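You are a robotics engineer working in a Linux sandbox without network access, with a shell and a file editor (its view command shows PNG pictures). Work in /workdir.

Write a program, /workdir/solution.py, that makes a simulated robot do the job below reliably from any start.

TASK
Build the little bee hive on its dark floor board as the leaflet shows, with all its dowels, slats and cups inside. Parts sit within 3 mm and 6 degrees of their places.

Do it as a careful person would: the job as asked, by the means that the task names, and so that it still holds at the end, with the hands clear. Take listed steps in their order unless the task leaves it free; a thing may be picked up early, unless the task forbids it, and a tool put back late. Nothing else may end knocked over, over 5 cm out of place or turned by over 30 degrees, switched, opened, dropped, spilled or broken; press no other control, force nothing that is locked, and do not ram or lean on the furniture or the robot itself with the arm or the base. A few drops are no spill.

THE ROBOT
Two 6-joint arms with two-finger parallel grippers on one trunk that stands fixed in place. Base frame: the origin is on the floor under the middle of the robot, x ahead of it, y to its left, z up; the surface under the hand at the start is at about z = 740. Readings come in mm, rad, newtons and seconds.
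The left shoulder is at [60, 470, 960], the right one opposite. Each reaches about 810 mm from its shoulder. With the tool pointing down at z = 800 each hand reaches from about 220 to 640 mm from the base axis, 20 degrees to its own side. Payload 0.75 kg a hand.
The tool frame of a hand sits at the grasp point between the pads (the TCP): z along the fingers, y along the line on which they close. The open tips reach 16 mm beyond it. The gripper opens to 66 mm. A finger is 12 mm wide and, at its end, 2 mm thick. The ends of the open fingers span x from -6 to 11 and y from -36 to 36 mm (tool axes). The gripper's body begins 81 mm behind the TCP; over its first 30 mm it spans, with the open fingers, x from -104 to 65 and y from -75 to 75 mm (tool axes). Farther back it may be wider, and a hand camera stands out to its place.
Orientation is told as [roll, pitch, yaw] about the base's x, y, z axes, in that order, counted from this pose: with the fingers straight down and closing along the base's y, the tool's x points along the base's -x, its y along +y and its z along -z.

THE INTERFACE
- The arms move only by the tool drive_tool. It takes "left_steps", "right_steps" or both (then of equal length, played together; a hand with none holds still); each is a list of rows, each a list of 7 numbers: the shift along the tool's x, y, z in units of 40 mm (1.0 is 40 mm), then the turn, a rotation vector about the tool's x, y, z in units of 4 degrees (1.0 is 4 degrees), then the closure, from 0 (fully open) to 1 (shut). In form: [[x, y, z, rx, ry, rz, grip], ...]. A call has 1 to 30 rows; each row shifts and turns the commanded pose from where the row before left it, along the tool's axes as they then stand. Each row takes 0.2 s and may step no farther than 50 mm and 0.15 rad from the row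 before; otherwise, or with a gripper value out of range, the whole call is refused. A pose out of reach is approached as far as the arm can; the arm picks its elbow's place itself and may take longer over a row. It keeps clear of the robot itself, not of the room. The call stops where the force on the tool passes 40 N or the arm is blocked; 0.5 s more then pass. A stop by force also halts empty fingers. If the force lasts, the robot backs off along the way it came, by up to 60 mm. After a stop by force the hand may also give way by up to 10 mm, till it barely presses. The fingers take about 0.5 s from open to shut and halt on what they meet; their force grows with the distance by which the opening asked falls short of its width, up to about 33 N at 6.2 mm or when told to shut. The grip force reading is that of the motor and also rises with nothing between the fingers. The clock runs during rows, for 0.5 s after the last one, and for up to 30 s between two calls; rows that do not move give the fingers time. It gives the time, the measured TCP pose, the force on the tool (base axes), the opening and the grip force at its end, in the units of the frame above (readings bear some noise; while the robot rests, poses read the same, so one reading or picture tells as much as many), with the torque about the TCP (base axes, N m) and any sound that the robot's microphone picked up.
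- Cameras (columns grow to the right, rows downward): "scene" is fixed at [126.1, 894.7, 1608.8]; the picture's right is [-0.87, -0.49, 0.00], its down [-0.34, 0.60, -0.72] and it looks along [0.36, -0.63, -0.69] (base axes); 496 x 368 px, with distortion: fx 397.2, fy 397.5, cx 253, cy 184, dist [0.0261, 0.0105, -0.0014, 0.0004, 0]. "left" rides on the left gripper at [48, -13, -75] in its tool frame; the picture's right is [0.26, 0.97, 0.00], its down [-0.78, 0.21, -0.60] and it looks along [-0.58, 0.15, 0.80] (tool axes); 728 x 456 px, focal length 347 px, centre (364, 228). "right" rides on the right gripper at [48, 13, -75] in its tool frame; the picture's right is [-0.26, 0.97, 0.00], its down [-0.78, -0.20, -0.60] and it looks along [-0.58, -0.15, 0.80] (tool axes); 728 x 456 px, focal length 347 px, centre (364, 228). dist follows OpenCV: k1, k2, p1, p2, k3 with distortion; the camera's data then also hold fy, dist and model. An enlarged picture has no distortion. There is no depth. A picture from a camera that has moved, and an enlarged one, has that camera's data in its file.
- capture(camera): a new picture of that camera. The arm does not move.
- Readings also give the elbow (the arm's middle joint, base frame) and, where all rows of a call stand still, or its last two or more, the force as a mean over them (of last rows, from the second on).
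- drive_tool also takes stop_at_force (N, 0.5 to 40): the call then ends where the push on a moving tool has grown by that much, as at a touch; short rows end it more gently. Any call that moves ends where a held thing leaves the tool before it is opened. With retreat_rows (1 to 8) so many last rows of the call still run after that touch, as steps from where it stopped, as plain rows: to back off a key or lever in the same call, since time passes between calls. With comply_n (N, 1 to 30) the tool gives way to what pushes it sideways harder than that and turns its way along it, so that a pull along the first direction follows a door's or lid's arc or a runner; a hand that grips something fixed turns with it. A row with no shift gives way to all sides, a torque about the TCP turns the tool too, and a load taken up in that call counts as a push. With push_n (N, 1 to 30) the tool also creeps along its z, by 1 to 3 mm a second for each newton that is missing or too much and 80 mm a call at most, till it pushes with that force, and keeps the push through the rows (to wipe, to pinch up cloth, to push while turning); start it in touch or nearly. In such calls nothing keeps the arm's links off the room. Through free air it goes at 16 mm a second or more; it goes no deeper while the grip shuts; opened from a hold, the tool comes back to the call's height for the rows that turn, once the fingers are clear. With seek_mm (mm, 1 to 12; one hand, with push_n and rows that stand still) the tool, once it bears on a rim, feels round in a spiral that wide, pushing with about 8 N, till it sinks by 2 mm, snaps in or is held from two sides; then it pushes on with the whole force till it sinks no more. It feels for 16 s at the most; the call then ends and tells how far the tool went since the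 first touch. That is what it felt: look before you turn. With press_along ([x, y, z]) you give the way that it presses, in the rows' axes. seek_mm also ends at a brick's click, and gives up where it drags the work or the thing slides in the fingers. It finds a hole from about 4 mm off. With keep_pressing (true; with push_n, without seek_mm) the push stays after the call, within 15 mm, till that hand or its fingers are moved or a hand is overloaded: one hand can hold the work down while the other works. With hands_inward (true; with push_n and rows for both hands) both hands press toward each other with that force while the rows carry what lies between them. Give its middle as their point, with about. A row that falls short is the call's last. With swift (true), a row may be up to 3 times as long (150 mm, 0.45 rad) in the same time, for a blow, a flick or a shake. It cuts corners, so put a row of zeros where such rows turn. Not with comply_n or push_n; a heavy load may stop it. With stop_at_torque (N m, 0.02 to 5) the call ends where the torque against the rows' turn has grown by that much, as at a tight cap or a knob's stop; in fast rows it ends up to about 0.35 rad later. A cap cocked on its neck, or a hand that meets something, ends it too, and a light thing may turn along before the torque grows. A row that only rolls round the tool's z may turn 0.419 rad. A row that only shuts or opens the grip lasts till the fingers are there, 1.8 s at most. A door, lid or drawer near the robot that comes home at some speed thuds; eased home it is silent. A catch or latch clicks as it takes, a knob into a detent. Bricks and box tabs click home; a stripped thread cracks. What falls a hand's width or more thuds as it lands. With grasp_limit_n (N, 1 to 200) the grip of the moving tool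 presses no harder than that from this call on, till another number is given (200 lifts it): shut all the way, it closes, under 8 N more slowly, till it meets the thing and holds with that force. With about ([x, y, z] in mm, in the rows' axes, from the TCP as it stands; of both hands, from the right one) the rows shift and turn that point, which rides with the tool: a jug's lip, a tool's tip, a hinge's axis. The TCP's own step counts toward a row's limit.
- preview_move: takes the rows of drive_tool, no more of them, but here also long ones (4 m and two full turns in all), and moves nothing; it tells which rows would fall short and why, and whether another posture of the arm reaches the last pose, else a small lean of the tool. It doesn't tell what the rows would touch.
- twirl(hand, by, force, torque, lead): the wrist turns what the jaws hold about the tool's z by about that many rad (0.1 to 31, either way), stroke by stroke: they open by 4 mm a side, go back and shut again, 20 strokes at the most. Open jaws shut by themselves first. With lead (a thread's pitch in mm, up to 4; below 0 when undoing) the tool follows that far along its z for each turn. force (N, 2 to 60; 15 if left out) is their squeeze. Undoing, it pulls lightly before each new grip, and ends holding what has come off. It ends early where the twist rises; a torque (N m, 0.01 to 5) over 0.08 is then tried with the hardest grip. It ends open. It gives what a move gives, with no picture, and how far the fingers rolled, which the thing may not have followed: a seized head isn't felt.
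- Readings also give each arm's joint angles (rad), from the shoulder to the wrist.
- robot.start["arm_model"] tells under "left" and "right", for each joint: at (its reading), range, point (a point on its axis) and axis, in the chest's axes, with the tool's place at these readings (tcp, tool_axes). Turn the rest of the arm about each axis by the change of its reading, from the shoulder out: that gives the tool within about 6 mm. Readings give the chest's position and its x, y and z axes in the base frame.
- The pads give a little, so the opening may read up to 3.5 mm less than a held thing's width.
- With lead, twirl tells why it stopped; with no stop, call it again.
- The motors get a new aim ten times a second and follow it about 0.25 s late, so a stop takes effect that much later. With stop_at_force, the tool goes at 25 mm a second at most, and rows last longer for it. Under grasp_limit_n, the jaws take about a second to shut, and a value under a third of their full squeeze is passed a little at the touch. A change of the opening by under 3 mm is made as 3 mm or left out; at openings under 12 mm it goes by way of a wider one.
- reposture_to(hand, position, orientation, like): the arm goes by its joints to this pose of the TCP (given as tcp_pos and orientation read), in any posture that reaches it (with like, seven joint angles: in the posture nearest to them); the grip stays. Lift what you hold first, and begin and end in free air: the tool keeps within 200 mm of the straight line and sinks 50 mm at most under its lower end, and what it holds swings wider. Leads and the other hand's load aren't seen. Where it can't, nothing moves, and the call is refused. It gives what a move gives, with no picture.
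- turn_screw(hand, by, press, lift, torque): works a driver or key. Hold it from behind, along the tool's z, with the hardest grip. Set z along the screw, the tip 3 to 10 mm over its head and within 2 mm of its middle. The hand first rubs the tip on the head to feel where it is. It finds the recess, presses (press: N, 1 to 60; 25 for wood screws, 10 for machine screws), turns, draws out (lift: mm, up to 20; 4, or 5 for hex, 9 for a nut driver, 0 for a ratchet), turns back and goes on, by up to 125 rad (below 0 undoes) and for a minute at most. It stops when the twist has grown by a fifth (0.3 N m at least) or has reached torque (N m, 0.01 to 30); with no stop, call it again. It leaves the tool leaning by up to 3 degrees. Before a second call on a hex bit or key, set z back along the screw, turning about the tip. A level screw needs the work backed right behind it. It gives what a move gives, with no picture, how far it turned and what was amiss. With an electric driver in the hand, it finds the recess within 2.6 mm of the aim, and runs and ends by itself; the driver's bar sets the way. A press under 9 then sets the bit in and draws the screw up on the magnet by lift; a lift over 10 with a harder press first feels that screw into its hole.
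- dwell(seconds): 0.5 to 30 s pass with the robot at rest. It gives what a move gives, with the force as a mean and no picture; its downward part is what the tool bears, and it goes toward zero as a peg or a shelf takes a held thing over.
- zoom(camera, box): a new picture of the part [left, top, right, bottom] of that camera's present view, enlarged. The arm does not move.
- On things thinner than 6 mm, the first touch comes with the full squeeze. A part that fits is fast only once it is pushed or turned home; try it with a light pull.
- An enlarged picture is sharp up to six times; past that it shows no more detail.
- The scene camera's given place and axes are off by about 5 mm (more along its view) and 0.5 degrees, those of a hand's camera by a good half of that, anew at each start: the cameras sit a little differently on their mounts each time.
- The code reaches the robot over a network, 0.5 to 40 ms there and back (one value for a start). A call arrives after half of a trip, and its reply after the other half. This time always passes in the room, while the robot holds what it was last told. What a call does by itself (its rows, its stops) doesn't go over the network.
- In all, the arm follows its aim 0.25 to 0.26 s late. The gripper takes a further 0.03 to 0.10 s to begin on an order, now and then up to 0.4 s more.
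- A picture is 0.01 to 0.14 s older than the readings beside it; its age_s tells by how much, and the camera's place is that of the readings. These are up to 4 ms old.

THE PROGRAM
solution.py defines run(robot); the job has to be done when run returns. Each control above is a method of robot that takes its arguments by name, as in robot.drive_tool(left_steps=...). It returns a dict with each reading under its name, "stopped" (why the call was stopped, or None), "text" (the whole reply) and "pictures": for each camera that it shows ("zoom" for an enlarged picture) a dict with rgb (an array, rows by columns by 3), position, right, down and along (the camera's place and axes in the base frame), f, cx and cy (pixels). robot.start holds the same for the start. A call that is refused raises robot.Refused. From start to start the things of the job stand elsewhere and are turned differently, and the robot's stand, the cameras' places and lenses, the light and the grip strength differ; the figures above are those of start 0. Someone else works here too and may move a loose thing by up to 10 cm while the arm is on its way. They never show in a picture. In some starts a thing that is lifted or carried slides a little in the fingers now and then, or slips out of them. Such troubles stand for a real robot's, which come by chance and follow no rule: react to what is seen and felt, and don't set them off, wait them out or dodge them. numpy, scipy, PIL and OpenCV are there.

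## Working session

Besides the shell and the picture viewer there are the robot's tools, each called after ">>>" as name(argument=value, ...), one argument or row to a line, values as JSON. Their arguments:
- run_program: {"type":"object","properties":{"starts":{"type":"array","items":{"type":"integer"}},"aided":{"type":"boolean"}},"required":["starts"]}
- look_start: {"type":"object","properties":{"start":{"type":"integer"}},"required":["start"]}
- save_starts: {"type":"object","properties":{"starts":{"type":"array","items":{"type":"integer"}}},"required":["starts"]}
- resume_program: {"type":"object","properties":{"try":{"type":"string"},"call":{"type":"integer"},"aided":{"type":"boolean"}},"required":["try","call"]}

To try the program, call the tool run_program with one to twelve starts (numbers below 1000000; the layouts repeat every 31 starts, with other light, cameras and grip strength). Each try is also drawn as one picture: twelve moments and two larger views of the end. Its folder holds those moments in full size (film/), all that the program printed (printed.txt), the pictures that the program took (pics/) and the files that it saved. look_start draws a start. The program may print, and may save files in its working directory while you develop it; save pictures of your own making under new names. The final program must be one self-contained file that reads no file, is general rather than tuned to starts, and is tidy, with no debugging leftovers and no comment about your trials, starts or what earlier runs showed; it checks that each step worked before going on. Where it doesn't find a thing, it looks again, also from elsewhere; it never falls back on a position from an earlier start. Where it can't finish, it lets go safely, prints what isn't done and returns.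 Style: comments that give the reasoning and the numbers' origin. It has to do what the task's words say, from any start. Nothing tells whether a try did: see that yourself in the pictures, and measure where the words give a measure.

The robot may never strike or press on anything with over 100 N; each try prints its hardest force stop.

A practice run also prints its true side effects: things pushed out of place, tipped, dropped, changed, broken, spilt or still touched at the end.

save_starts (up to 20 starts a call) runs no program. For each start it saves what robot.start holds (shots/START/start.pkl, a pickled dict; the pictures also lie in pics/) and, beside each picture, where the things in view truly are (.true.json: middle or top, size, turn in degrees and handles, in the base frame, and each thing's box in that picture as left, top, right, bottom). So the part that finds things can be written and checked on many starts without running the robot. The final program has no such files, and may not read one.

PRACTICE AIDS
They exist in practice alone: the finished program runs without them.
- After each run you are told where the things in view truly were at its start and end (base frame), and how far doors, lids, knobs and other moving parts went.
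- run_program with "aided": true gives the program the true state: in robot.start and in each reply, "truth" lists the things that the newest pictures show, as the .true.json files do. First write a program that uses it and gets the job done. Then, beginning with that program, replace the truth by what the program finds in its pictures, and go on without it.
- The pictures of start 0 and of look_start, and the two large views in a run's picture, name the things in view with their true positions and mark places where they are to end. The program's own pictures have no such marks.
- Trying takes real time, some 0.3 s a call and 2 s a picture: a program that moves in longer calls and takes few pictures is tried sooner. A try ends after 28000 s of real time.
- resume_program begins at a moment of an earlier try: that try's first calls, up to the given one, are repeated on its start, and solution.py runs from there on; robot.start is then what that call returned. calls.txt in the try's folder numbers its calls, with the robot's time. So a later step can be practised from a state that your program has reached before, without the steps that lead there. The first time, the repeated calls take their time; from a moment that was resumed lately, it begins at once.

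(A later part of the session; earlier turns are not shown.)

```bash
cd /workdir && cat src/d_vision.py src/e_hunt.py
```

```text
# ---------------------------------------------------------------------------------------------
# Seeing: the edges of the parts' shapes are fitted to the edges in pictures
# ---------------------------------------------------------------------------------------------

class View:
    """A picture without distortion.  Points are given in its camera's axes: right, down, along."""

    def __init__(self, picture, arm):
        self.rgb, self.f, self.arm, self.camera, self.q = picture["rgb"], picture["f"], arm, arm.camera, arm.q
        self.centre = np.array([picture["cx"], picture["cy"]]) - 0.5
        self.size = np.array(self.rgb.shape[1::-1])
        self.smooth = cv2.GaussianBlur(self.rgb.astype(np.float32), (0, 0), 0.8)
        self.robot = np.zeros(self.rgb.shape[:2], np.uint8)     # where the robot is in the way

    @property
    def T(self):
        """Where the camera was."""
        return self.arm.tool_at(self.q) @ self.camera.local

    def project(self, points):
        depth = np.maximum(points[..., 2], 1e-3)
        return points[..., :2] * (self.f / depth)[..., None] + self.centre, depth

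    def onto(self, uv, z):
        """Where the rays through pixels meet the level z, in the base frame."""
        T, xy = self.T, (np.asarray(uv, float) - self.centre) / self.f
        ray = np.concatenate([xy, np.ones(xy.shape[:-1] + (1,))], -1) @ T[:3, :3].T
        return T[:3, 3] + ray * ((z - T[2, 3]) / np.minimum(ray[..., 2], -1e-3))[..., None]

    def free(self, uv, border=3):
        """Which pixels lie in the picture and not behind the robot."""
        inside = ((uv > border) & (uv < self.size - 1 - border)).all(-1)
        ij = np.clip(uv, 0, self.size - 1).astype(int)
        return inside & (self.robot[ij[..., 1], ij[..., 0]] == 0)

    def colours(self, uv):
        flat = uv.reshape(-1, uv.shape[-2], 2).astype(np.float32)
        found = cv2.remap(self.smooth, flat, None, cv2.INTER_LINEAR, borderMode=cv2.BORDER_REPLICATE)
        return found.reshape(uv.shape[:-1] + (3,))

    def paint_robot(self, points, margin):
        """Marks the convex hull of these points, grown by so many pixels, as robot."""
        uv, depth = self.project(points)
        uv = uv[depth > 5]
        if len(uv) > 2:
            hull = cv2.convexHull(np.clip(uv, -2e4, 2e4).astype(np.int32))
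            cv2.fillConvexPoly(self.robot, hull, 1)
            cv2.polylines(self.robot, [hull], True, 1, int(np.clip(2 * margin, 1, 200)))


def contrast(a, b):
    """How much two colours differ, and how bright they are.  A change of hue counts more than one
    of brightness alone, which wood grain and shadows make too."""
    mean = (a + b) / 2 + 20
    step = b - a
    size2 = (mean * mean).sum(-1)
    bright2 = (step * mean).sum(-1) ** 2 / size2
    return np.sqrt(bright2 + 6 * np.maximum((step * step).sum(-1) - bright2, 0)), np.sqrt(size2)


class Edges:
    """The points of a part's edges that a view should show, some pixels apart.

    poses tells where this part and those that may hide it are, in the camera's axes.
    """

    def __init__(self, view, part, poses, step):
        self.view, self.part, T = view, part, poses[part]
        local, tangent, marks, small = part.shape.edges(inv(T)[:3, 3])
        points, tangent = apply(T, local), tangent @ T[:3, :3].T
        uv, depth = view.project(points)
        way = view.project(points + 0.1 * tangent)[0] - uv
        length = norm(way, axis=1) + 1e-9
        # Small features are sampled twice as closely as long edges.
        run = np.cumsum(np.minimum(10 * length * np.where(small, 2, 1) / step, 1))
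        keep = (np.diff(np.floor(run), prepend=0) > 0) & view.free(uv) & (depth > 20)
        keep = np.flatnonzero(keep & (length > 0.015 * view.f / depth))     # not seen end on
        for other, T in poses.items():
            if len(keep):
                back = inv(T)
                keep = keep[~other.shape.hides(apply(back, points[keep]), back[:3, 3])]
        self.local, self.uv, self.marks = local[keep], uv[keep], marks[keep]
        self.way = way[keep] / length[keep, None]
        self.normal = self.way[:, ::-1] * [1, -1]
        self.noise = np.hypot(0.6, 0.15 * view.f / depth[keep])     # blur, and 0.15 mm of rounding

    def search(self, reach):
        """Finds the four clearest steps of colour within reach pixels across each point."""
        offsets = np.arange(-reach - 4, reach + 5, dtype=float)
        across = self.uv[:, None] + offsets[:, None] * self.normal[:, None]
        profile = sum(self.view.colours(across + k * self.way[:, None]) for k in (-1.5, 0, 1.5)) / 3
        step, level = contrast(profile[:, :-2], profile[:, 2:])
        # A true edge is a sharp peak; grain and shadows are broad slopes.
        sharp = (step[:, 3:-3] - 0.7 * np.minimum(step[:, :-6], step[:, 6:])) / level[:, 3:-3]
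        left, mid, right = step[:, 2:-4], step[:, 3:-3], step[:, 4:-2]
        peak = (mid >= left) & (mid > right) & self.view.free(across[:, 4:-4], 1)
        fine = offsets[4:-4] + 0.5 * (right - left) / np.maximum(2 * mid - left - right, 1e-6)
        self.strength = sharp ** 2 / (sharp ** 2 + 0.05 ** 2) * (sharp > 0)
        clear = np.where(peak, self.strength + 0.3 * np.minimum(sharp, 1), 0)
        best = np.argsort(-clear, axis=1)[:, :4]
        self.clear = np.take_along_axis(clear, best, 1)
        self.found = np.where(self.clear > 0, np.take_along_axis(fine, best, 1), 0)

    def offset(self, T):
        """How far across its edge each point has moved if the part stands at T."""
        return ((self.view.project(apply(T, self.local))[0] - self.uv) * self.normal).sum(-1)

    def slope(self, T):
        """The change of the offsets for a twist of the part in its own axes."""
        uv, depth = self.view.project(apply(T, self.local))
        along = -((uv - self.view.centre) * self.normal).sum(1)
        per_mm = np.c_[self.normal * self.view.f, along] / depth[:, None] @ T[:3, :3]
        return np.c_[per_mm, np.cross(self.local, per_mm)]

    def hits(self):
        """For each point, from 0 to 1, how clearly an edge lies right there."""
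        near = np.exp(-0.5 * (self.found / (1.6 * self.noise[:, None])) ** 2)
        return (np.minimum(self.clear, 1) * near).max(1)


class Fit:
    """Finds the errors of the belief that put the parts' edges on those in a view.

    It works on z, the parts' twists against the camera in units of their joint uncertainty.
    The parts in others only hide things.  The belief changes only with accept().
    """

    SHAPE_DOUBT = spread(0.15, 0.1)     # what no picture gets beyond, however many edges it shows

    def __init__(self, view, parts, others=(), guesses=3000):
        self.view, self.parts, self.belief = view, list(parts), view.camera.belief
        self.others = [p for p in others if p not in self.parts]
        view.arm.suppose(view.q)
        A = np.vstack([self.belief.jacobian(p, view.camera, p.T) for p in self.parts])
        own = np.diag(np.tile(self.SHAPE_DOUBT ** 2, len(self.parts)))
        self.L = np.linalg.cholesky(A @ self.belief.P @ A.T + own)
        self.G, self.own = self.belief.P @ A.T @ inv(self.L).T, own @ inv(self.L).T
        self.z, self.H = np.zeros(len(A)), np.eye(len(A))
        self.look(14)
        if self.edges:
            wide = guesses and max(map(self.doubt, self.edges)) > 2.5
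            if wide:
                self.guess(guesses)
            self.refine(0.4 if wide else 1.0)
            self.refine(0.15)
            self.look(6)
        for e in self.edges:
            e.search(3)

    def poses(self, others=()):
        step = self.G @ self.z
        back = inv(self.view.camera.pose(step))
        poses = {p: back @ p.pose(step) for p in [*self.parts, *others]}
        for p, x in zip(self.parts, (self.own @ self.z).reshape(-1, 6)):
            poses[p] = poses[p] @ twist(x)
        return poses

    def look(self, step):
        self.seen = self.poses(self.others)
        self.edges = [e for e in (Edges(self.view, p, self.seen, step) for p in self.parts) if len(e.uv)]

    def jacobian(self, e, T):
        k = 6 * self.parts.index(e.part)
        return e.slope(T) @ self.L[k:k + 6]

    def doubt(self, e):
        """How many pixels the edges may be off before the fit."""
        return np.percentile(norm(self.jacobian(e, self.seen[e.part]), axis=1), 80)

    def refine(self, scale):
        self.look(6)
        widths = [np.clip(scale * self.doubt(e), 1.5, 12) for e in self.edges]
        for e, width in zip(self.edges, widths):
            e.search(int(2.5 * width + 1))
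        for cooling in (1, 1, 0.7, 0.5, 0.35, 0.2, 0.1, 0):
            self.H, g, poses = np.eye(len(self.z)), -self.z, self.poses()
            for e, width in zip(self.edges, widths):
                miss = e.found - e.offset(poses[e.part])[:, None]
                trust = e.clear * np.exp(-0.5 * (miss / np.hypot(cooling * width, 1.3 * e.noise)[:, None]) ** 2)
                trust /= trust.sum(1, keepdims=True) + 0.25
                J = self.jacobian(e, poses[e.part])
                worth = 0.25 / e.noise ** 2         # neighbouring points err alike: four count as one
                self.H += J.T @ (J * (worth * trust.sum(1))[:, None])
                g = g + J.T @ (worth * (trust * miss).sum(1))
            self.z = self.z + np.linalg.solve(self.H, g)

    def guess(self, count):
        """Starts from the best of many random poses, since edges may be mistaken for others."""
        reach = int(np.clip(3 * max(map(self.doubt, self.edges)), 6, 90))
        J = np.vstack([self.jacobian(e, self.seen[e.part]) for e in self.edges]).astype(np.float32)
        for e in self.edges:
            e.search(reach)
        strength = np.vstack([e.strength for e in self.edges]).astype(np.float32)
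        rng, rows = np.random.default_rng(0), np.arange(len(J))
        z = rng.normal(0, 1.2, (count, len(self.z)))
        shown = np.linalg.svd(J, full_matrices=False)
        shown = shown[2][shown[1] > 0.5 * np.sqrt(len(J))]      # the ways that move edges by 0.5 px
        for blur, jitter in ((reach / 12, 0.4), (reach / 20, 0.2), (reach / 40, 0.08), (0, 0)):
            blur, z = max(blur, 0.8), z @ shown.T @ shown
            soft = cv2.GaussianBlur(cv2.dilate(strength, np.ones((1, 1 + 2 * int(blur / 2)))), (0, 1), blur)
            soft -= soft.mean(1, keepdims=True)
            column = np.clip(z.astype(np.float32) @ J.T + reach + 0.5, 0, 2 * reach).astype(int)
            score = soft[rows, column].sum(1) - 0.0013 * len(J) * (z ** 2).sum(1)
            best = z[np.argsort(-score)[:count // 40]]
            z = np.repeat(best, 20, axis=0)
            z = np.vstack([best, z + rng.normal(0, jitter, z.shape)])
        self.z = best[0]

    def quality(self, part=None, marks=False):
        """The share of expected edge points that were found, and how many were expected."""
        hits = [e.hits()[e.marks] if marks else e.hits() for e in self.edges if part in (None, e.part)]
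        hits = np.concatenate(hits or [[]])
        return hits.sum() / max(len(hits), 1), len(hits)

    def accept(self):
        self.belief.correct(self.G @ self.z, self.G @ (np.eye(len(self.z)) - inv(self.H)) @ self.G.T)


# ---------------------------------------------------------------------------------------------
# Finding: colours tell roughly where a part is, and its edges must then bear that out
# ---------------------------------------------------------------------------------------------

def tint(rgb):
    red, green, blue = np.moveaxis(np.log(rgb + 3), -1, 0)
    return np.stack([red - green, blue - green, (red + green + blue) / 3], -1)


class Palette:
    """Tells how much places in a view look like a paint.  The known parts hide what is behind them."""

    def __init__(self, view, known, rng):
        self.view, self.back = view, inv(view.T)
        self.tops = np.zeros(view.robot.shape, np.uint16)       # the top of the known part in each pixel
        for piece in sorted(pieces_of(known), key=lambda piece: piece[:, 2].max()):
            uv, depth = view.project(apply(self.back, piece))
            if depth.min() > 20:
                cv2.fillConvexPoly(self.tops, cv2.convexHull(np.round(uv).astype(np.int32)), piece[:, 2].max() + 0.5)
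        self.pixels = rng.uniform(0, view.size - 1, (20000, 2))
        self.pixels = self.pixels[view.free(self.pixels)]
        # The table is the commonest warm grey; measuring against it takes out the camera's cast.
        tints, self.table = tint(self.at(view.smooth, self.pixels)), np.array([0.13, -0.18, 0])
        for width in (0.12, 0.06, 0.04):
            grey = norm((tints - self.table)[:, :2], axis=1) < width
            if grey.sum() > 50:
                self.table = np.r_[np.median(tints[grey, :2], 0), np.percentile(tints[grey, 2], 65)]

    def at(self, image, uv):
        ij = np.clip(uv + 0.5, 0, self.view.size - 1).astype(int)
        return image[ij[..., 1], ij[..., 0]]

    def likeness(self, paint, uv):
        mean, width = PAINTS[paint]
        rgb = self.at(self.view.smooth, uv)
        width = width * (1 + 1.5 * (rgb[:, [0, 2, 2]] > 250))       # a clipped colour tells less
        miss2 = (((tint(rgb) - self.table - mean) / width) ** 2).sum(-1)
        return 1 / (1 + (miss2 / 5) ** 2)

    def guesses(self, shape, stances, allowed, count, rng):
        """The best of many poses that put a point of the part's main colour on a pixel of it."""
        paint, points = shape.skin[0][:2]
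        uv = self.pixels[self.likeness(paint, self.pixels) > 0.5]
        uv = rng.permutation(np.repeat(uv, 12, axis=0))[:2500]
        T = turn(2, rng.uniform(0, 2 * np.pi, len(uv))) @ rng.choice(stances, len(uv))
        point = apply(T, rng.choice(points, len(uv))[:, None])[:, 0]
        T[:, :2, 3] += (self.view.onto(uv, point[:, 2]) - point)[:, :2]
        T = T[allowed(T)]
        return T[np.argsort(-self.score(shape, T))[:count]]

    def score(self, shape, T):
        """Up to about 1 for poses at which the colours fit, and 0 for those out of view."""
        C, total = self.back @ T, 0
        for paint, local, normal, weight in shape.skin:
            points, height = apply(C, local), T[:, 2, :3] @ local.T + T[:, 2, 3:]
            uv, depth = self.view.project(points)
            shown = self.view.free(uv) & (depth > 50) & (depth < 900) & (height > self.at(self.tops, uv))
            if normal:
                shown &= (points * (C[:, None, :3, :3] @ normal)).sum(-1) < -0.15 * depth
            like = np.zeros(shown.shape)
            like[shown] = self.likeness(paint, uv[shown]) - (0.3 if weight > 0 else 0)
            total = total + weight / 0.7 * like.mean(1)
        return total


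def candidates(shape, stances, palettes, allowed, count, rng):
    """Up to count poses, apart from one another, at which the colours fit best, with their scores."""
    def score(T):
        return np.where(allowed(T), sum(p.score(shape, T) for p in palettes), -1)

    T = np.concatenate([p.guesses(shape, stances, allowed, 100 + 400 // len(palettes), rng) for p in palettes])
    size = np.ptp(np.vstack(shape.pieces)[:, :2], axis=0)
    scores, found = score(T), []
    while len(found) < count and len(T) and scores.max() > 0.15:
        best = T[np.argmax(scores)]
        for step in (1, 0.6, 0.3, 0.15):
            x, y, yaw = step * rng.normal(0, 1, (3, 40)) * np.r_[0.06 * size + 2.5, 0.12][:, None]
            near = pose(p=best[:3, 3]) @ turn(2, yaw_of(best)) @ upright(x, y, 0, yaw - yaw_of(best)) @ pose(best[:3, :3])
            near[0] = best
            tried = score(near)
            best = near[np.argmax(tried)]
        found.append((tried.max(), best))
        keep = (np.abs(apply(inv(best), T[:, :3, 3])[:, :2]) > 0.3 * size + 12).any(1)
        keep[np.argmax(scores)] = False
        T, scores = T[keep], scores[keep]
    return sorted(found, key=lambda entry: -entry[0])
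```

```bash
cd /workdir && cat src/g_bench.py src/h_plan.py
```

```text
# ---------------------------------------------------------------------------------------------
# The bench: both arms, and the things found on the table
# ---------------------------------------------------------------------------------------------

# What there is to find, big things first: they set the arms right and hide less than they show.
THINGS = dict(nest=1, brood=1, lid=1, honey=1, floor=1, tray=1, leaflet=1, slat=3, rest=1, plate=1, cup=2,
              bung=1, dowel=6)
# Quarter turns that look much the same, and that the marks have to tell apart.
LOOK_ALIKE = dict(nest=(0, 1, 2, 3), brood=(0, 1, 2, 3), honey=(0, 1, 2, 3), floor=(0, 1, 2, 3), lid=(0, 1),
                  tray=(0, 2), plate=(0, 2))
REST_H = 12.0


class Bench:
    def __init__(self, robot):
        self.robot, self.belief, self.parts = robot, Belief(), []
        self.arms = {hand: Arm(robot, self.belief, hand) for hand in SIDE}
        self.rng = np.random.default_rng(1)

    def all(self, kind):
        return [part for part in self.parts if part.kind == kind]

    def relief(self, without=()):
        return Relief(pieces_of(part for part in self.parts if part not in without))

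    def evidence(self, part, views, most):
        """Fits the part in the views that show most of it.  Gives the share of its edges that was
        found, and the number of marks found less those missed."""
        def shown(view):
            back = inv(view.T)
            return len(Edges(view, part, {p: back @ p.T for p in [part, *self.parts]}, 6).uv)

        counts = np.array([shown(view) for view in views])
        found, marks = np.zeros(2), 0.0
        for k in np.argsort(-counts)[:most]:
            if counts[k] >= max(10, 0.15 * counts.max()):
                fit = Fit(views[k], [part], self.parts, 6000)
                (share, n), (mark_share, mark_n) = fit.quality(), fit.quality(marks=True)
                found, marks = found + [share * n, n], marks + (mark_share - 0.5) * mark_n
                if share > 0.55:
                    fit.accept()
        return found[0] / max(found[1], 15), marks

    def confirm(self, kind, T, views, sigma):
        """Takes up a part near T if the edges bear it out."""
        before, best = self.belief.save(), None
        for quarter in LOOK_ALIKE.get(kind, (0,)):
            self.belief.restore(before)
            part = Part(self.belief, kind, None, T @ turn(2, quarter * np.pi / 2), spread(0, 0))
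            self.belief.loosen(part, sigma, pose(p=T[:3, 3]))
            share, marks = self.evidence(part, views, 4)
            note("confirm", kind, quarter, T[:2, 3].round(), part.T[:2, 3].round(), round(share, 2), round(marks))
            if share > 0.5 and (best is None or marks > best[0]):
                best = marks, part, self.belief.save()
        self.belief.restore(best[2] if best else before)
        if best:
            self.parts.append(best[1])
            return best[1]

    def hunt(self, kind, views, wanted):
        """Looks in these views for so many more parts of a kind; gives those that it found."""
        relief, shape, found = self.relief(), SHAPES[kind], []

        def allowed(T):
            reach = np.minimum(*(norm(T[:, :2, 3] - shoulder(hand)[:2, 3], axis=1) for hand in SIDE))
            return (reach < 900) & (T[:, 0, 3] > 150) & (relief.height(T[:, :3, 3], 5) < T[:, 2, 3] + 2)

        stances = [shift(z=TABLE + REST_H * (kind == "slat"))]
        palettes = [Palette(view, self.parts, self.rng) for view in views]
        if kind == "rest":
            slats = np.array([slat.T for slat in self.all("slat")])
            guesses = [(1, upright(*slats[:, :2, 3].mean(0), TABLE, yaw_of(slats[0])))]
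        elif views[0].arm.aligned:
            guesses = candidates(shape, stances, palettes, allowed, 2 * wanted + 2, self.rng)
        else:       # as yet the views don't agree with one another: each makes its own guess
            guesses = sorted((guess for p in palettes for guess in candidates(shape, stances, [p], allowed, 1, self.rng)),
                             key=lambda guess: -guess[0])[:4]
        size = np.ptp(shape.cloud[:, :2], axis=0).mean()
        off = 2 + size / 20 + 15 * (not views[0].arm.aligned)
        for score, T in guesses:
            if len(found) < wanted and (kind == "rest" or score > 0.25 + 0.04 * len(views) * views[0].arm.aligned and allowed(T[None])[0]):
                note("score", round(score, 1))
                part = self.confirm(kind, T, views, spread([off, off, 0.1], [0.1, 0.1, 2 if kind == 'rest' else 6]))
                if part:
                    found.append(part)
                    relief = self.relief()
        return found

    def align(self, views):
        """Sets the arms right by the big parts, in all these views."""
        big = [part for part in self.parts if len(part.shape.points) > 800]
        for view in views if big else ():
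            fit = Fit(view, big, self.parts, 6000)
            share, n = fit.quality()
            if share > 0.65 and n > 60:
                fit.accept()

    def find_area(self, views):
        """The table is known to be there between the things on it and up to its front edge, which is
        the nearest line along which all views show a strong change of colour."""
        corners = np.vstack(pieces_of(self.parts))[:, :2]
        front, ys = corners[:, 0].min(), np.percentile(corners[:, 1], (2, 98))
        lines = grid(front - 200, front + 10, -250, 450, TABLE, TABLE, 5).reshape(141, -1, 3)
        change, seen = 0, 1
        for view in views:
            uv, depth = view.project(apply(inv(view.T), lines))
            shown, colours = view.free(uv) & (depth > 50), view.colours(uv)
            step, level = contrast(colours[:, :-4], colours[:, 4:])
            shown = shown[:, :-4] & shown[:, 4:]
            change, seen = change + (np.minimum(step / level, 0.4) * shown).sum(0), seen + shown.sum(0)
        edge = min(lines[0, 1:-3, 0][change / seen > 0.7 * max(change / seen)].max(), front)
        note("edge", edge, front)
        self.area = ConvexHull(np.vstack([corners, [(edge, y) for y in ys]])).equations

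# ---------------------------------------------------------------------------------------------
# Planning: which hand takes a part how, where it sets it down on the way, and the arm's route
# ---------------------------------------------------------------------------------------------

def filled(corners, pitch):
    """Points about pitch apart throughout the convex hull of the corners, the corners among them."""
    s = np.linspace(0, 1, 25)[:, None, None, None]
    points = np.vstack([corners, (s * corners + (1 - s) * corners[:, None]).reshape(-1, 3)])
    return np.vstack([corners, points[np.unique(np.round(points / pitch), axis=0, return_index=True)[1]]])


def shell(corners, pitch):
    """Points on the faces of a block."""
    points = grid(*np.c_[corners.min(0), corners.max(0)].ravel(), pitch)
    return points[((points == corners.min(0)) | (points == corners.max(0))).any(1)]


FINGER_CLOUD = np.vstack([filled(FINGER[0], 6), filled(FINGER[1], 16)])
BODY_CLOUD = np.vstack([shell(corners, 20) for corners in BODY])


def finger_cloud(gap):
    return np.vstack([(FINGER_CLOUD + [0, gap / 2, 0]) * [1, k, 1] for k in (-1, 1)])


TILTS = rad([-20, -10, 0, 10, 20, 28, 35, 41, 46, 50, 54])


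class Handling:
    """How a kind of part is taken.

    The fingers close level, across a width, at one of the places (x, y and the heading of the
    tool's tilt), and their lowest corner stays at the height low; the pads bear on the part inset
    mm from their tips.  The part looks the same in so many turns about its upright axis.
    """

    def __init__(self, kind, width, places, low, inset, turns, kg=0.0, squeeze=200):
        self.width, self.opening, self.kg, self.squeeze = width, width + 14, kg, squeeze
        self.turns, self.fingers = turn(2, np.arange(turns) * 2 * np.pi / turns), finger_cloud(self.opening)
        x, y, heading, cost, tilt = np.array([(*place, tilt) for place in places for tilt in TILTS]).T
        R = pointing(heading, tilt)
        G = pose(R, np.c_[x, y, 0 * x] - R @ [TIP_X, 0, TIP_Z - inset])
        G[:, 2, 3] += low - apply(G, FINGER[0])[..., 2].min(1)
        alone = Relief([piece + [500, 0, TABLE] for piece in SHAPES[kind].pieces])
        fits = alone.headroom(shift(500, 0, TABLE) @ G, BODY_CLOUD, 4) > 4
        # Tilted a little, the camera gets the best look under the fingers.
        self.grasps, self.costs = G[fits], (cost + ((tilt - 0.25) / 0.6) ** 2)[fits]


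def walls(at, quarters, costs=(0, 0, 0, 0), nearer=(0, 22)):
    """Places on walls this far from the middle, counted from the one at the back.  A place nearer
    to the hand than the wall's middle gains reach, but the weight then twists the pads."""
    return [(at * np.cos(a) - d * np.cos(heading), at * np.sin(a) - d * np.sin(heading), heading, costs[k] + d / 6)
            for k in quarters for a in [k * np.pi / 2] for heading in (a - np.pi / 2, a + np.pi / 2) for d in nearer]


MIDDLE, AROUND = [(0, 0, 0, 0)], 24
HANDLING = {kind: Handling(kind, *how) for kind, how in dict(
    nest=(20, walls(70, range(4), (1, 0, 1, 0)), NEST_H - 24, 14, 1, 0.3),      # notched walls hold less well
    brood=(20, walls(70, range(4)), BROOD_H - 24, 14, 1, 0.25),
    honey=(20, walls(70, range(4)), HONEY_H - 24, 14, 1, 0.3),
    lid=(17, walls(50, (0,)), LID_TOP + 2.5, 8, 2, 0.26),
    plate=(5, walls(0, (0,), nearer=(0,)), 41, 4, 1),
    slat=(12, [(x, 0, 0, abs(x) / 40) for x in (0, -20, -35)], 2.5, 4, 2),
    dowel=(10, MIDDLE, 18, 5, AROUND),
    cup=(28, MIDDLE, 12, 6, AROUND, 0, 12),
    bung=(24, MIDDLE, 17, 5, AROUND)).items()}
RELAY_COST = 4.0


def awkwardness(arm, how, T, relief, lift):
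    """For tool poses, how near they come to the arm's limits and to things; inf if too near."""
    near = norm(T[:, :3, 3] - HAND * T[:, :3, 2] - arm.base.T[:3, 3], axis=1) < 610
    room = np.full(len(T), -1.0)
    room[near] = np.minimum(*(slack(arm.joints_for(shift(z=z) @ T[near])) for z in (0, lift)))
    cost = np.where(room > 0.02, 3 * np.maximum(1 - room / 0.35, 0) ** 2, np.inf)
    for cloud, margin, least, penalty in ((how.fingers, 2, 0.5, np.inf), (BODY_CLOUD, 10, 5, np.inf),
                                          (how.fingers, 7, 0.5, 1.5), (BODY_CLOUD, 20, 18, 1.5)):
        left = np.flatnonzero(np.isfinite(cost))
        cost[left[relief.headroom(T[left], cloud, margin) < least]] += penalty
    return cost


class Stances:
    """What each hold (a hand and a grasp) costs with the part at each of some poses, at the best
    of the turns that look the same."""

    def __init__(self, arms, how, poses, relief, lift=30, holds=True):
        self.poses = poses[:, None] @ how.turns
        costs = np.full((*self.poses.shape[:2], len(arms), len(how.grasps)), np.inf)
        for k, tried in enumerate(np.broadcast_to(holds, costs[0, 0].size).reshape(len(arms), -1)):
            T = self.poses[:, :, None] @ how.grasps[tried]
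            cost = awkwardness(arms[k], how, T.reshape(-1, 4, 4), relief, lift)
            costs[:, :, k, tried] = cost.reshape(T.shape[:3]) + how.costs[tried]
        costs = costs.reshape(*self.poses.shape[:2], -1)
        self.turn, self.cost = costs.argmin(1), costs.min(1)

    def pose(self, place, hold):
        return self.poses[place, self.turn[place, hold]]


class Leg:
    """One pick and place: the hand, the tool's pose on the part, and the part's pose at the end."""

    def __init__(self, arm, grasp, end, final, cost):
        self.arm, self.grasp, self.end, self.final, self.cost = arm, grasp, end, final, cost


def free_spots(bench, part, relief):
    """Poses at which the part would stand free on the table, and a cost for those with little room."""
    how, corners = HANDLING[part.kind], np.vstack(part.shape.pieces)
    size = np.ptp(corners[:, :2], axis=0).min()
    spots = grid(200, 750, -650, 750, TABLE, TABLE, 12 if size > 100 else 24)
    spots = spots[(spots[:, :2] @ bench.area[:, :2].T + bench.area[:, 2]).max(1) < -35]
    spots = spots[relief.height(spots, int(size / 2) + 8) == TABLE]
    yaws = yaw_of(bench.all("floor")[0].T) + np.arange(AROUND // len(how.turns)) * 2 * np.pi / AROUND
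    T = (pose(p=spots)[:, None] @ turn(2, yaws)).reshape(-1, 4, 4)
    foot = grid(*np.c_[corners.min(0), corners.max(0)][:2].ravel(), 0, 0, 12)
    T = T[relief.headroom(T, foot, 10) >= 0]
    # Where few turns fit, a pose is rare and comes first; among the rest, chance thins them out.
    _, spot, fits = np.unique(T[:, :2, 3], axis=0, return_inverse=True, return_counts=True)
    T = T[np.argsort(fits[spot.ravel()] * bench.rng.random(len(T)))]
    return T, np.where(relief.headroom(T, foot, 22) >= 0, 0, 1.5)


def plan_leg(bench, part, goal, lift, relays=2, relief=None):
    """The first leg of the cheapest way to bring the part to the goal, or None."""
    arms, how, relief = list(bench.arms.values()), HANDLING[part.kind], relief or bench.relief([part])
    start = Stances(arms, how, part.T[None], relief)
    end = Stances(arms, how, goal[None], relief, lift)
    to_go, via = end.cost[0], np.full(end.cost.shape[1], -1)
    for count in range(1, relays + 1):
        if (start.cost[0] + to_go).min() <= count * RELAY_COST + 3 * count - 2 + start.cost.min() + end.cost.min():
            break
        holds = np.isfinite(start.cost[0]) | np.isfinite(end.cost[0]) | (count > 1)
        spots, tight = (x[:300000 // len(how.turns) // holds.sum()] for x in free_spots(bench, part, relief))
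        if len(spots):
            spots, to_go, via = Stances(arms, how, spots, relief, holds=holds), end.cost[0], 0 * via - 1
            for _ in range(count):
                onward = spots.cost + (RELAY_COST + tight + (spots.cost + to_go).min(1))[:, None]
                via = np.where(onward.min(0) < to_go, onward.argmin(0), via)
                to_go = np.minimum(onward.min(0), to_go)
    hold = np.argmin(start.cost[0] + to_go)
    cost = start.cost[0, hold] + to_go[hold]
    if np.isfinite(cost):
        # The grasp is told on the part as it is known, so the end is turned back by as much.
        spin = inv(part.T) @ start.pose(0, hold)
        there = end.pose(0, hold) if via[hold] < 0 else spots.pose(via[hold], hold)
        return Leg(arms[hold // len(how.grasps)], spin @ how.grasps[hold % len(how.grasps)], there @ inv(spin),
                   via[hold] < 0, cost)


def route(arm, goal, relief):
    """Joint angles to pass on the way to the goal's: straight, or by way of poses farther up and in."""
    cloud = np.vstack([finger_cloud(arm.gap), BODY_CLOUD])
    if arm.held:
        cloud = np.vstack([cloud, apply(arm.held.local, arm.held.shape.cloud)])

    def retreats(q):
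        T = arm.tool_at(q)
        out = (T[:3, 3] - arm.base.T[:3, 3]) * [1, 1, 0]
        moves = [up * UP - back * out / norm(out) for up in (30, 70, 120, 180, 250) for back in (0, 50, 120, 200)
                 if norm(out) - back > 230]
        found = arm.joints_for(pose(p=np.reshape(moves, (-1, 3))) @ T)
        return [q, *found[(slack(found) > 0) & (np.abs(found - q).max(1) < 1.3)]]

    def length(a, b):
        return norm((b - a) * [450, 450, 300, 150, 150, 100])

    def risk(a, b):
        """Grows with the way that is spent within 25 mm of something, and is inf if it touches."""
        T = arm.tool_at(np.linspace(a, b, int(length(a, b) / 12) + 2))
        if relief.headroom(T[1:-1], cloud, 5).min(initial=9) < 1:
            return np.inf
        lean = lean_of(T @ arm.held.local) - lean_of(T[[0, -1]] @ arm.held.local).max() if arm.held else 0
        return length(a, b) * np.mean(np.clip(25 - relief.headroom(T, cloud, 25), 0, 40) / 2
                                      + 8 * np.maximum(lean - 0.15, 0))

    firsts = [(length(arm.q, q) + risk(arm.q, q), q) for q in retreats(arm.q)]
    lasts = [(length(q, goal) + risk(q, goal), q) for q in retreats(goal)]
    best, way = np.inf, None
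    for least, a, b in sorted(((c + d + length(a, b), a, b) for c, a in firsts for d, b in lasts), key=lambda w: w[0]):
        if least < best and (cost := least + risk(a, b)) < best:
            best, way = cost, [a, b, goal]
    if way is None:
        raise Trouble("there is no free way for the %s arm" % arm.hand)
    return way
```

```bash
cd /workdir && cat src/i_skills.py src/j_job.py
```

```text
# ---------------------------------------------------------------------------------------------
# Skills: look, travel, pick up and set down
# ---------------------------------------------------------------------------------------------

PARKED = (-50, 240, 1080, 0)


class Worker(Bench):
    def travel(self, arm, T):
        goal = arm.joints_for(T)
        if slack(goal) < -0.01:
            raise Trouble("the %s arm can't reach there" % arm.hand)
        path = [arm.q]
        for q in route(arm, goal, self.relief([arm.held])):
            if np.abs(q - path[-1]).max() > 1e-6:
                path += list(arm.rows_between(path[-1], q, 30 if arm.held else 42))
        arm.fly(path[1:] or path)
        note("travel", arm.hand, len(path), deg6(between(T, arm.tool.T)))

    def take_turn(self, arm):
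        """Only one arm works at a time; the other waits beside the table."""
        for other in self.arms.values():
            if other is not arm and norm(other.tool.T[:3, 3] - other.polar(*PARKED)[:3, 3]) > 80:
                self.travel(other, other.polar(*PARKED))

    def survey(self):
        views = {hand: [] for hand in SIDE}
        for arm in self.arms.values():
            self.travel(arm, arm.polar(-22, 240, 1070, -22))
            arm.find_mount()
        for hand, arm in self.arms.items():
            for k, inward in enumerate((58, 32, 5, -22)):
                for radius, tilt in ((240, -22), (370, -8), (505, 5))[::(-1) ** k]:
                    self.travel(arm, arm.polar(inward, radius + 30 * (k == 0), 1070, tilt + 8 * (k == 0)))
                    views[hand].append(arm.picture())
            self.travel(arm, arm.polar(*PARKED))
        for hand, arm in self.arms.items():
            for kind in ("nest", "brood", "honey", "lid")[::-SIDE[hand]]:
                if not arm.aligned and not self.all(kind):
                    self.hunt(kind, views[hand], 1)
                    self.align(views[hand])
        views = sum(views.values(), [])
        for kind, count in THINGS.items():
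            if count > len(self.all(kind)):
                self.hunt(kind, views, count - len(self.all(kind)))
            if kind == "floor":
                self.align(views)
        self.find_area(views)
        for arm in self.arms.values():
            arm.suppose(arm.q)
        for part in self.parts:
            self.belief.loosen(part, spread([0.7, 0.7, 0], [0, 0, 0.3]))

    def in_view(self, view):
        back, shown = inv(view.T), []
        for part in self.parts:
            uv, depth = view.project(apply(back @ part.T, part.shape.points[::7]))
            if (((uv > 0) & (uv < view.size)).all(1) & (depth > 20) & (depth < 450)).any():
                shown.append(part)
        return shown

    def match(self, view, skip=()):
        """Corrects the belief by a view.  Gives, for each part that should show, the share of its
        edges that were found and their number.  Parts that don't fit have no say."""
        shown = self.in_view(view)
        parts, seen = [p for p in shown if p.kind != "leaflet" and p not in skip], {}
        while parts:
            fit = Fit(view, parts, shown)
            seen.update({part: fit.quality(part) for part in parts})
            good = [part for part in parts if seen[part][0] > 0.5 and seen[part][1] > 5]
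            if all(seen[part][1] <= 5 for part in parts if part not in good):
                fit.accept()
                break
            parts = good
        picture_note(view, fit if parts else None, seen)
        return seen

    def look(self, arm, tag="", skip=()):
        view = arm.picture()
        state_note(self, view, tag)
        return view, self.match(view, skip)

    def refit(self, view, part, sigma, about=None):
        """Allows that the part has moved by about sigma, and keeps that only if its edges bear it out."""
        before = self.belief.save()
        self.belief.loosen(part, sigma, about)
        fit = Fit(view, [part], self.in_view(view), 6000)
        share, count = fit.quality()
        note("  refit", part.kind, "%.0f/%d" % (100 * share, count))
        if share > 0.55 and count > 10:
            fit.accept()
            return share
        self.belief.restore(before)
        return 0

    def look_in_hand(self, arm, tag, give):
        """Looks at the held part, which may have given by so many mm, and at what lies round it."""
        part, pads = arm.held, arm.tool.T @ shift(z=8)
        self.belief.loosen(part, give * spread([1, 0.1, 1], [0.3, 2, 0.3]), pads)
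        before = part.local
        view, seen = self.look(arm, tag)
        if seen.get(part, (0,))[0] < 0.6 and not self.refit(view, part, spread([4, 0.3, 4], [1, 8, 1]), pads):
            raise Trouble("the %s isn't in the hand" % part.kind)
        note("   slid", deg6(untwist(shift(z=-8) @ part.local @ inv(before) @ shift(z=8))))

    def pick(self, part, leg):
        arm, how = leg.arm, HANDLING[part.kind]

        def tool(z=0):
            return shift(z=z) @ part.T @ leg.grasp

        self.take_turn(arm)
        arm.ask_gap(how.opening)
        clear = np.vstack(pieces_of([part]))[:, 2].max() + 6 - apply(tool(), FINGER[0])[:, 2].min()
        hovers = np.array([tool(clear + up) @ shift(z=-back) for up, back in ((15, 30), (30, 15), (30, 0), (15, 0), (0, 0))])
        self.travel(arm, hovers[np.argmax(np.minimum(slack(arm.joints_for(hovers)), 0.02))])
        view, seen = self.look(arm, "hover")
        if seen.get(part, (0,))[0] < 0.55 and not self.refit(view, part, spread([4, 4, 0.3], [0.3, 0.3, 4])):
            raise Trouble("the %s isn't where it was" % part.kind)
        arm.go(tool(clear + 12), 20)
        for _ in range(3):
            arm.approach(tool(clear))
            off = between(tool(clear), arm.tool.T)
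            note(" near", deg6(off))
            if norm(off[:2]) < 2:
                break
        for attempt in range(3):
            arm.follow(arm.line(tool(clear), tool(), 7), onward=True)
            note(" down", deg6(between(tool(), arm.tool.T)))
            if attempt == 0:
                self.look(arm, "down")
            off = between(tool(), arm.tool.T)
            note(" down", deg6(off))
            if norm(off[:2]) < 2.5 and abs(off[2]) < 2.5:
                break
            arm.learn(0.6)
            arm.go(tool(clear))
            arm.approach(tool(clear))
        off = untwist(inv(arm.tool.T) @ tool())
        arm.set_grip(0, grasp_limit_n=how.squeeze)
        note(" gap", arm.gap, deg6(between(tool(), arm.tool.T)))
        if abs(arm.gap - how.width + 1) > 3:
            raise Trouble("the fingers missed the %s" % part.kind)
        self.belief.put(part, arm.tool, twist(off * [1, 0, 1, 0, 1, 0]) @ inv(leg.grasp), spread(0, 0))
        self.belief.loosen(part, spread([0.5, 0.3, 0.7], [0.6, 0.5, 0.6]), arm.tool.T @ shift(z=8))
        arm.held, arm.load = part, how.kg
        arm.go(shift(z=30) @ arm.tool.T, 10)
        self.look_in_hand(arm, "lifted", 0.8)

    def place(self, part, arm, parent, local, seat, axes):
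        """Brings the held part to local on the parent (None: the room); axes are those of the seat."""
        def end():
            return parent.T @ local if parent else local

        def tool(x=0, y=0, z=0, lean=np.eye(4)):
            frame = pose(axes(), end()[:3, 3])
            return frame @ shift(x, y, z) @ lean @ inv(frame) @ end() @ inv(part.local)

        def report(tag, T=None):
            frame = pose(axes(), end()[:3, 3])
            off = untwist(inv(frame) @ part.T @ inv(end() if T is None else T @ part.local) @ frame)
            note(" " + tag, deg6(off), "F", arm.force, "gap", arm.gap)
            return off

        def height():
            return (apply(part.T, foot) - apply(end(), foot))[:, 2].max()

        def press(poses, pushes):
            path = np.vstack([arm.line(a, b, 2) for a, b in zip(poses, poses[1:])])
            arm.follow(path, np.minimum(pushes * np.arange(1, len(path) + 1) / 2, pushes), onward=True)

        foot = part.shape.cloud[part.shape.cloud[:, 2] < 4] * [1, 1, 0]
        self.travel(arm, tool(z=seat.over))
        self.look_in_hand(arm, "over", 0.4)
        report("over")
        for attempt in range(4):
            ways = [(lean, moves, seat.rim - apply(lean, foot @ (axes().T @ end()[:3, :3]).T)[:, 2].min())
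                    for lean, moves in seat.ways]
            ways.sort(key=lambda w: -min(slack(arm.joints_for(tool(z=w[2] + 10, lean=w[0]))), 0.2))
            lean, moves, rim = ways[attempt % len(ways) if attempt > 1 else 0]
            arm.go(tool(*moves[0][:2], rim + 15, lean))
            for k in range(4):
                arm.approach(tool(*moves[0][:2], rim + 3, lean))
                if k == 0:
                    self.look_in_hand(arm, "rim", 0.2)
                start = tool(*moves[0][:2], rim + 3, lean)
                report("rim", start)
                if norm((apply(part.T, foot) - apply(start @ part.local, foot))[:, :2], axis=1).max() < seat.within:
                    break
            poses = [start] + [tool(x, y, rim + z, lean) for x, y, z in moves]
            first = [z for _, _, z in moves].index(0)
            if first:
                press(poses[:first + 1], 0)
            press(poses[first:], seat.push)
            report("swept")
            if not parent:
                break
            inside = tool(z=max(seat.rim - 3, seat.let_go))
            press([poses[-1], inside], seat.push)
            report("in")
            for r in (3, 5, 7):
                if report("stir?")[2] < seat.rim - 2.5:
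                    break
                z = seat.rim - 1
                press([inside] + [tool(*xy, z) for xy in ring(r, 0, 8)[:, :2]] + [tool(r, 0, z), inside], seat.push)
            else:
                report("stirred")
            if report("in")[2] < seat.rim - 2.5:
                press([inside, tool(z=seat.let_go)], seat.push)
                report("home")
            self.look_in_hand(arm, "home", 1.0)
            report("home %.1f" % height())
            if height() < seat.let_go + 3:
                break
            arm.go(shift(z=seat.rim + 15 - report("up")[2]) @ arm.tool.T, 8)
        self.belief.attach(part, parent)
        arm.held, arm.way = None, 0 * arm.way
        arm.follow([arm.q])
        arm.set_grip(HANDLING[part.kind].opening)
        top = np.vstack(pieces_of([part]))[:, 2].max()
        arm.go(shift(z=top + 15 - apply(arm.tool.T, FINGER[0])[:, 2].min()) @ arm.tool.T, 12)
        view, seen = self.look(arm, "after", [part])
        before = self.belief.save()
        share = self.refit(view, part, spread([1, 1, 3], 2))
        report("as left %.2f" % share)
        if parent:
            left = self.belief.save()
            self.belief.restore(before)
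            self.belief.put(part, parent, local, spread(0, 0))
            seated = self.refit(view, part, spread([0.5, 0.5, 0.7], [0.2, 0.2, 0.4]))
            report("as seated %.2f" % seated)
            if seated > max(share - 0.06, 0.55):
                return True
            self.belief.restore(left)
            return share > 0 and height() < 2.5


# ---------------------------------------------------------------------------------------------
# The job
# ---------------------------------------------------------------------------------------------

class Seat:
    def __init__(self, rim, lean=(0, 0), moves=((0, 0, 0),), mirrors=((1, 1),), over=0, let_go=0, within=1.2, push=5):
        self.rim, self.over, self.let_go, self.within, self.push = rim, max(over, rim + 20), let_go, within, push
        self.ways = [(turn(1, rad(lean[0] * x)) @ turn(0, rad(-lean[1] * y)), np.multiply(moves, (x, y, 1)).tolist())
                     for x, y in mirrors]


CORNERS = list(itertools.product((1, -1), repeat=2))
DOWEL_DEPTH = 12.5
BOX = Seat(30 - DOWEL_DEPTH)
SEATS = dict(
    nest=BOX, brood=BOX, honey=BOX, dowel=Seat(DOWEL_DEPTH),
    plate=Seat(26, (-3, 3), [(-2, -2, 3), (2, -2, 3), (2, -2, 0), (2, 4, 0), (1.5, 1, 0)], CORNERS[:2], let_go=17),
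    slat=Seat(9, (1.2, 6), [(-2.5, -2.5, 0), (4, -2.5, 0), (2, -2.5, 0), (2, 4.5, 0), (1, 1.5, 0)], CORNERS),
    cup=Seat(5, (4, 4), [(-1.5, -1.5, 0), (3, 3, 0), (1, 1, 0)], CORNERS, over=50),
    lid=Seat(LID_PLUG, (1.2, 1.2), [(-2.5, -2.5, 0), (4, 4, 0), (1, 1, 0)], CORNERS),
    bung=Seat(14, (4, 4), [(-1.2, -1.2, 0), (3, 3, 0), (1, 1, 0)], CORNERS))
ON_TABLE = Seat(0, within=3, push=3)


def dowels(box, height):
    return [("dowel", box, (x, y, height - DOWEL_DEPTH)) for x, y in HOLES[::-1]]


STEPS = [*dowels("floor", FLOOR_H), ("nest", "floor", (0, 0, FLOOR_H)), ("plate", "nest", (-83, 0, 4)),
         *[("slat", "nest", (0, y, NEST_H - 9)) for y in NOTCHES], *dowels("nest", NEST_H),
         ("brood", "nest", (0, 0, NEST_H)), *dowels("brood", BROOD_H), ("honey", "brood", (0, 0, BROOD_H)),
         *[("cup", "honey", (x, y, HONEY_FLOOR - 5)) for x, y in CUP_SEATS],
         ("lid", "honey", (0, 0, HONEY_H - LID_PLUG)), ("bung", "lid", (0, 0, LID_TOP - 14.5))]


class Builder(Worker):
    def choose(self, kind, goal, lift):
        """Of like parts, the one that is easy to take now and would be hard to get at later."""
        loose = [part for part in self.all(kind) if not part.built]
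        hive = apply(self.all("floor")[0].T, grid(-80, 80, -80, 80, 0, 140, 1000))

        def cost(part):
            leg = plan_leg(self, part, goal, lift, 1)
            later = Relief([hive, *pieces_of(other for other in self.parts if other is not part)])
            later = Stances(list(self.arms.values()), HANDLING[kind], part.T[None], later).cost.min()
            return (leg.cost if leg else 100) - min(later, 25) * (kind == "dowel")

        return min(loose, key=cost) if len(loose) > 1 else loose[0]

    def put_in(self, kind, base, at):
        parent, seat = self.all(base)[0], SEATS[kind]
        part = self.choose(kind, parent.T @ shift(*at), seat.over)
        for _ in range(5):
            leg = plan_leg(self, part, parent.T @ shift(*at) @ shift(z=seat.let_go), seat.over - seat.let_go)
            if not leg:
                raise Trouble("no hand can bring the %s to its place" % kind)
            note("LEG", kind, leg.arm.hand, leg.final, "tilt %.0f" % np.degrees(np.arcsin(-leg.grasp[2, 0])), part.T[:3, 3], leg.end[:3, 3])
            local = shift(z=-seat.let_go) @ inv(parent.T) @ leg.end
            self.pick(part, leg)
            save_note(self, "picked", (part, leg, parent, local))
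            if not leg.final:
                self.place(part, leg.arm, None, leg.end, ON_TABLE, lambda: np.eye(3))
            elif self.place(part, leg.arm, parent, local, seat, lambda: parent.T[:3, :3]):
                part.built = True
                return
        raise Trouble("the %s doesn't go in" % kind)
```

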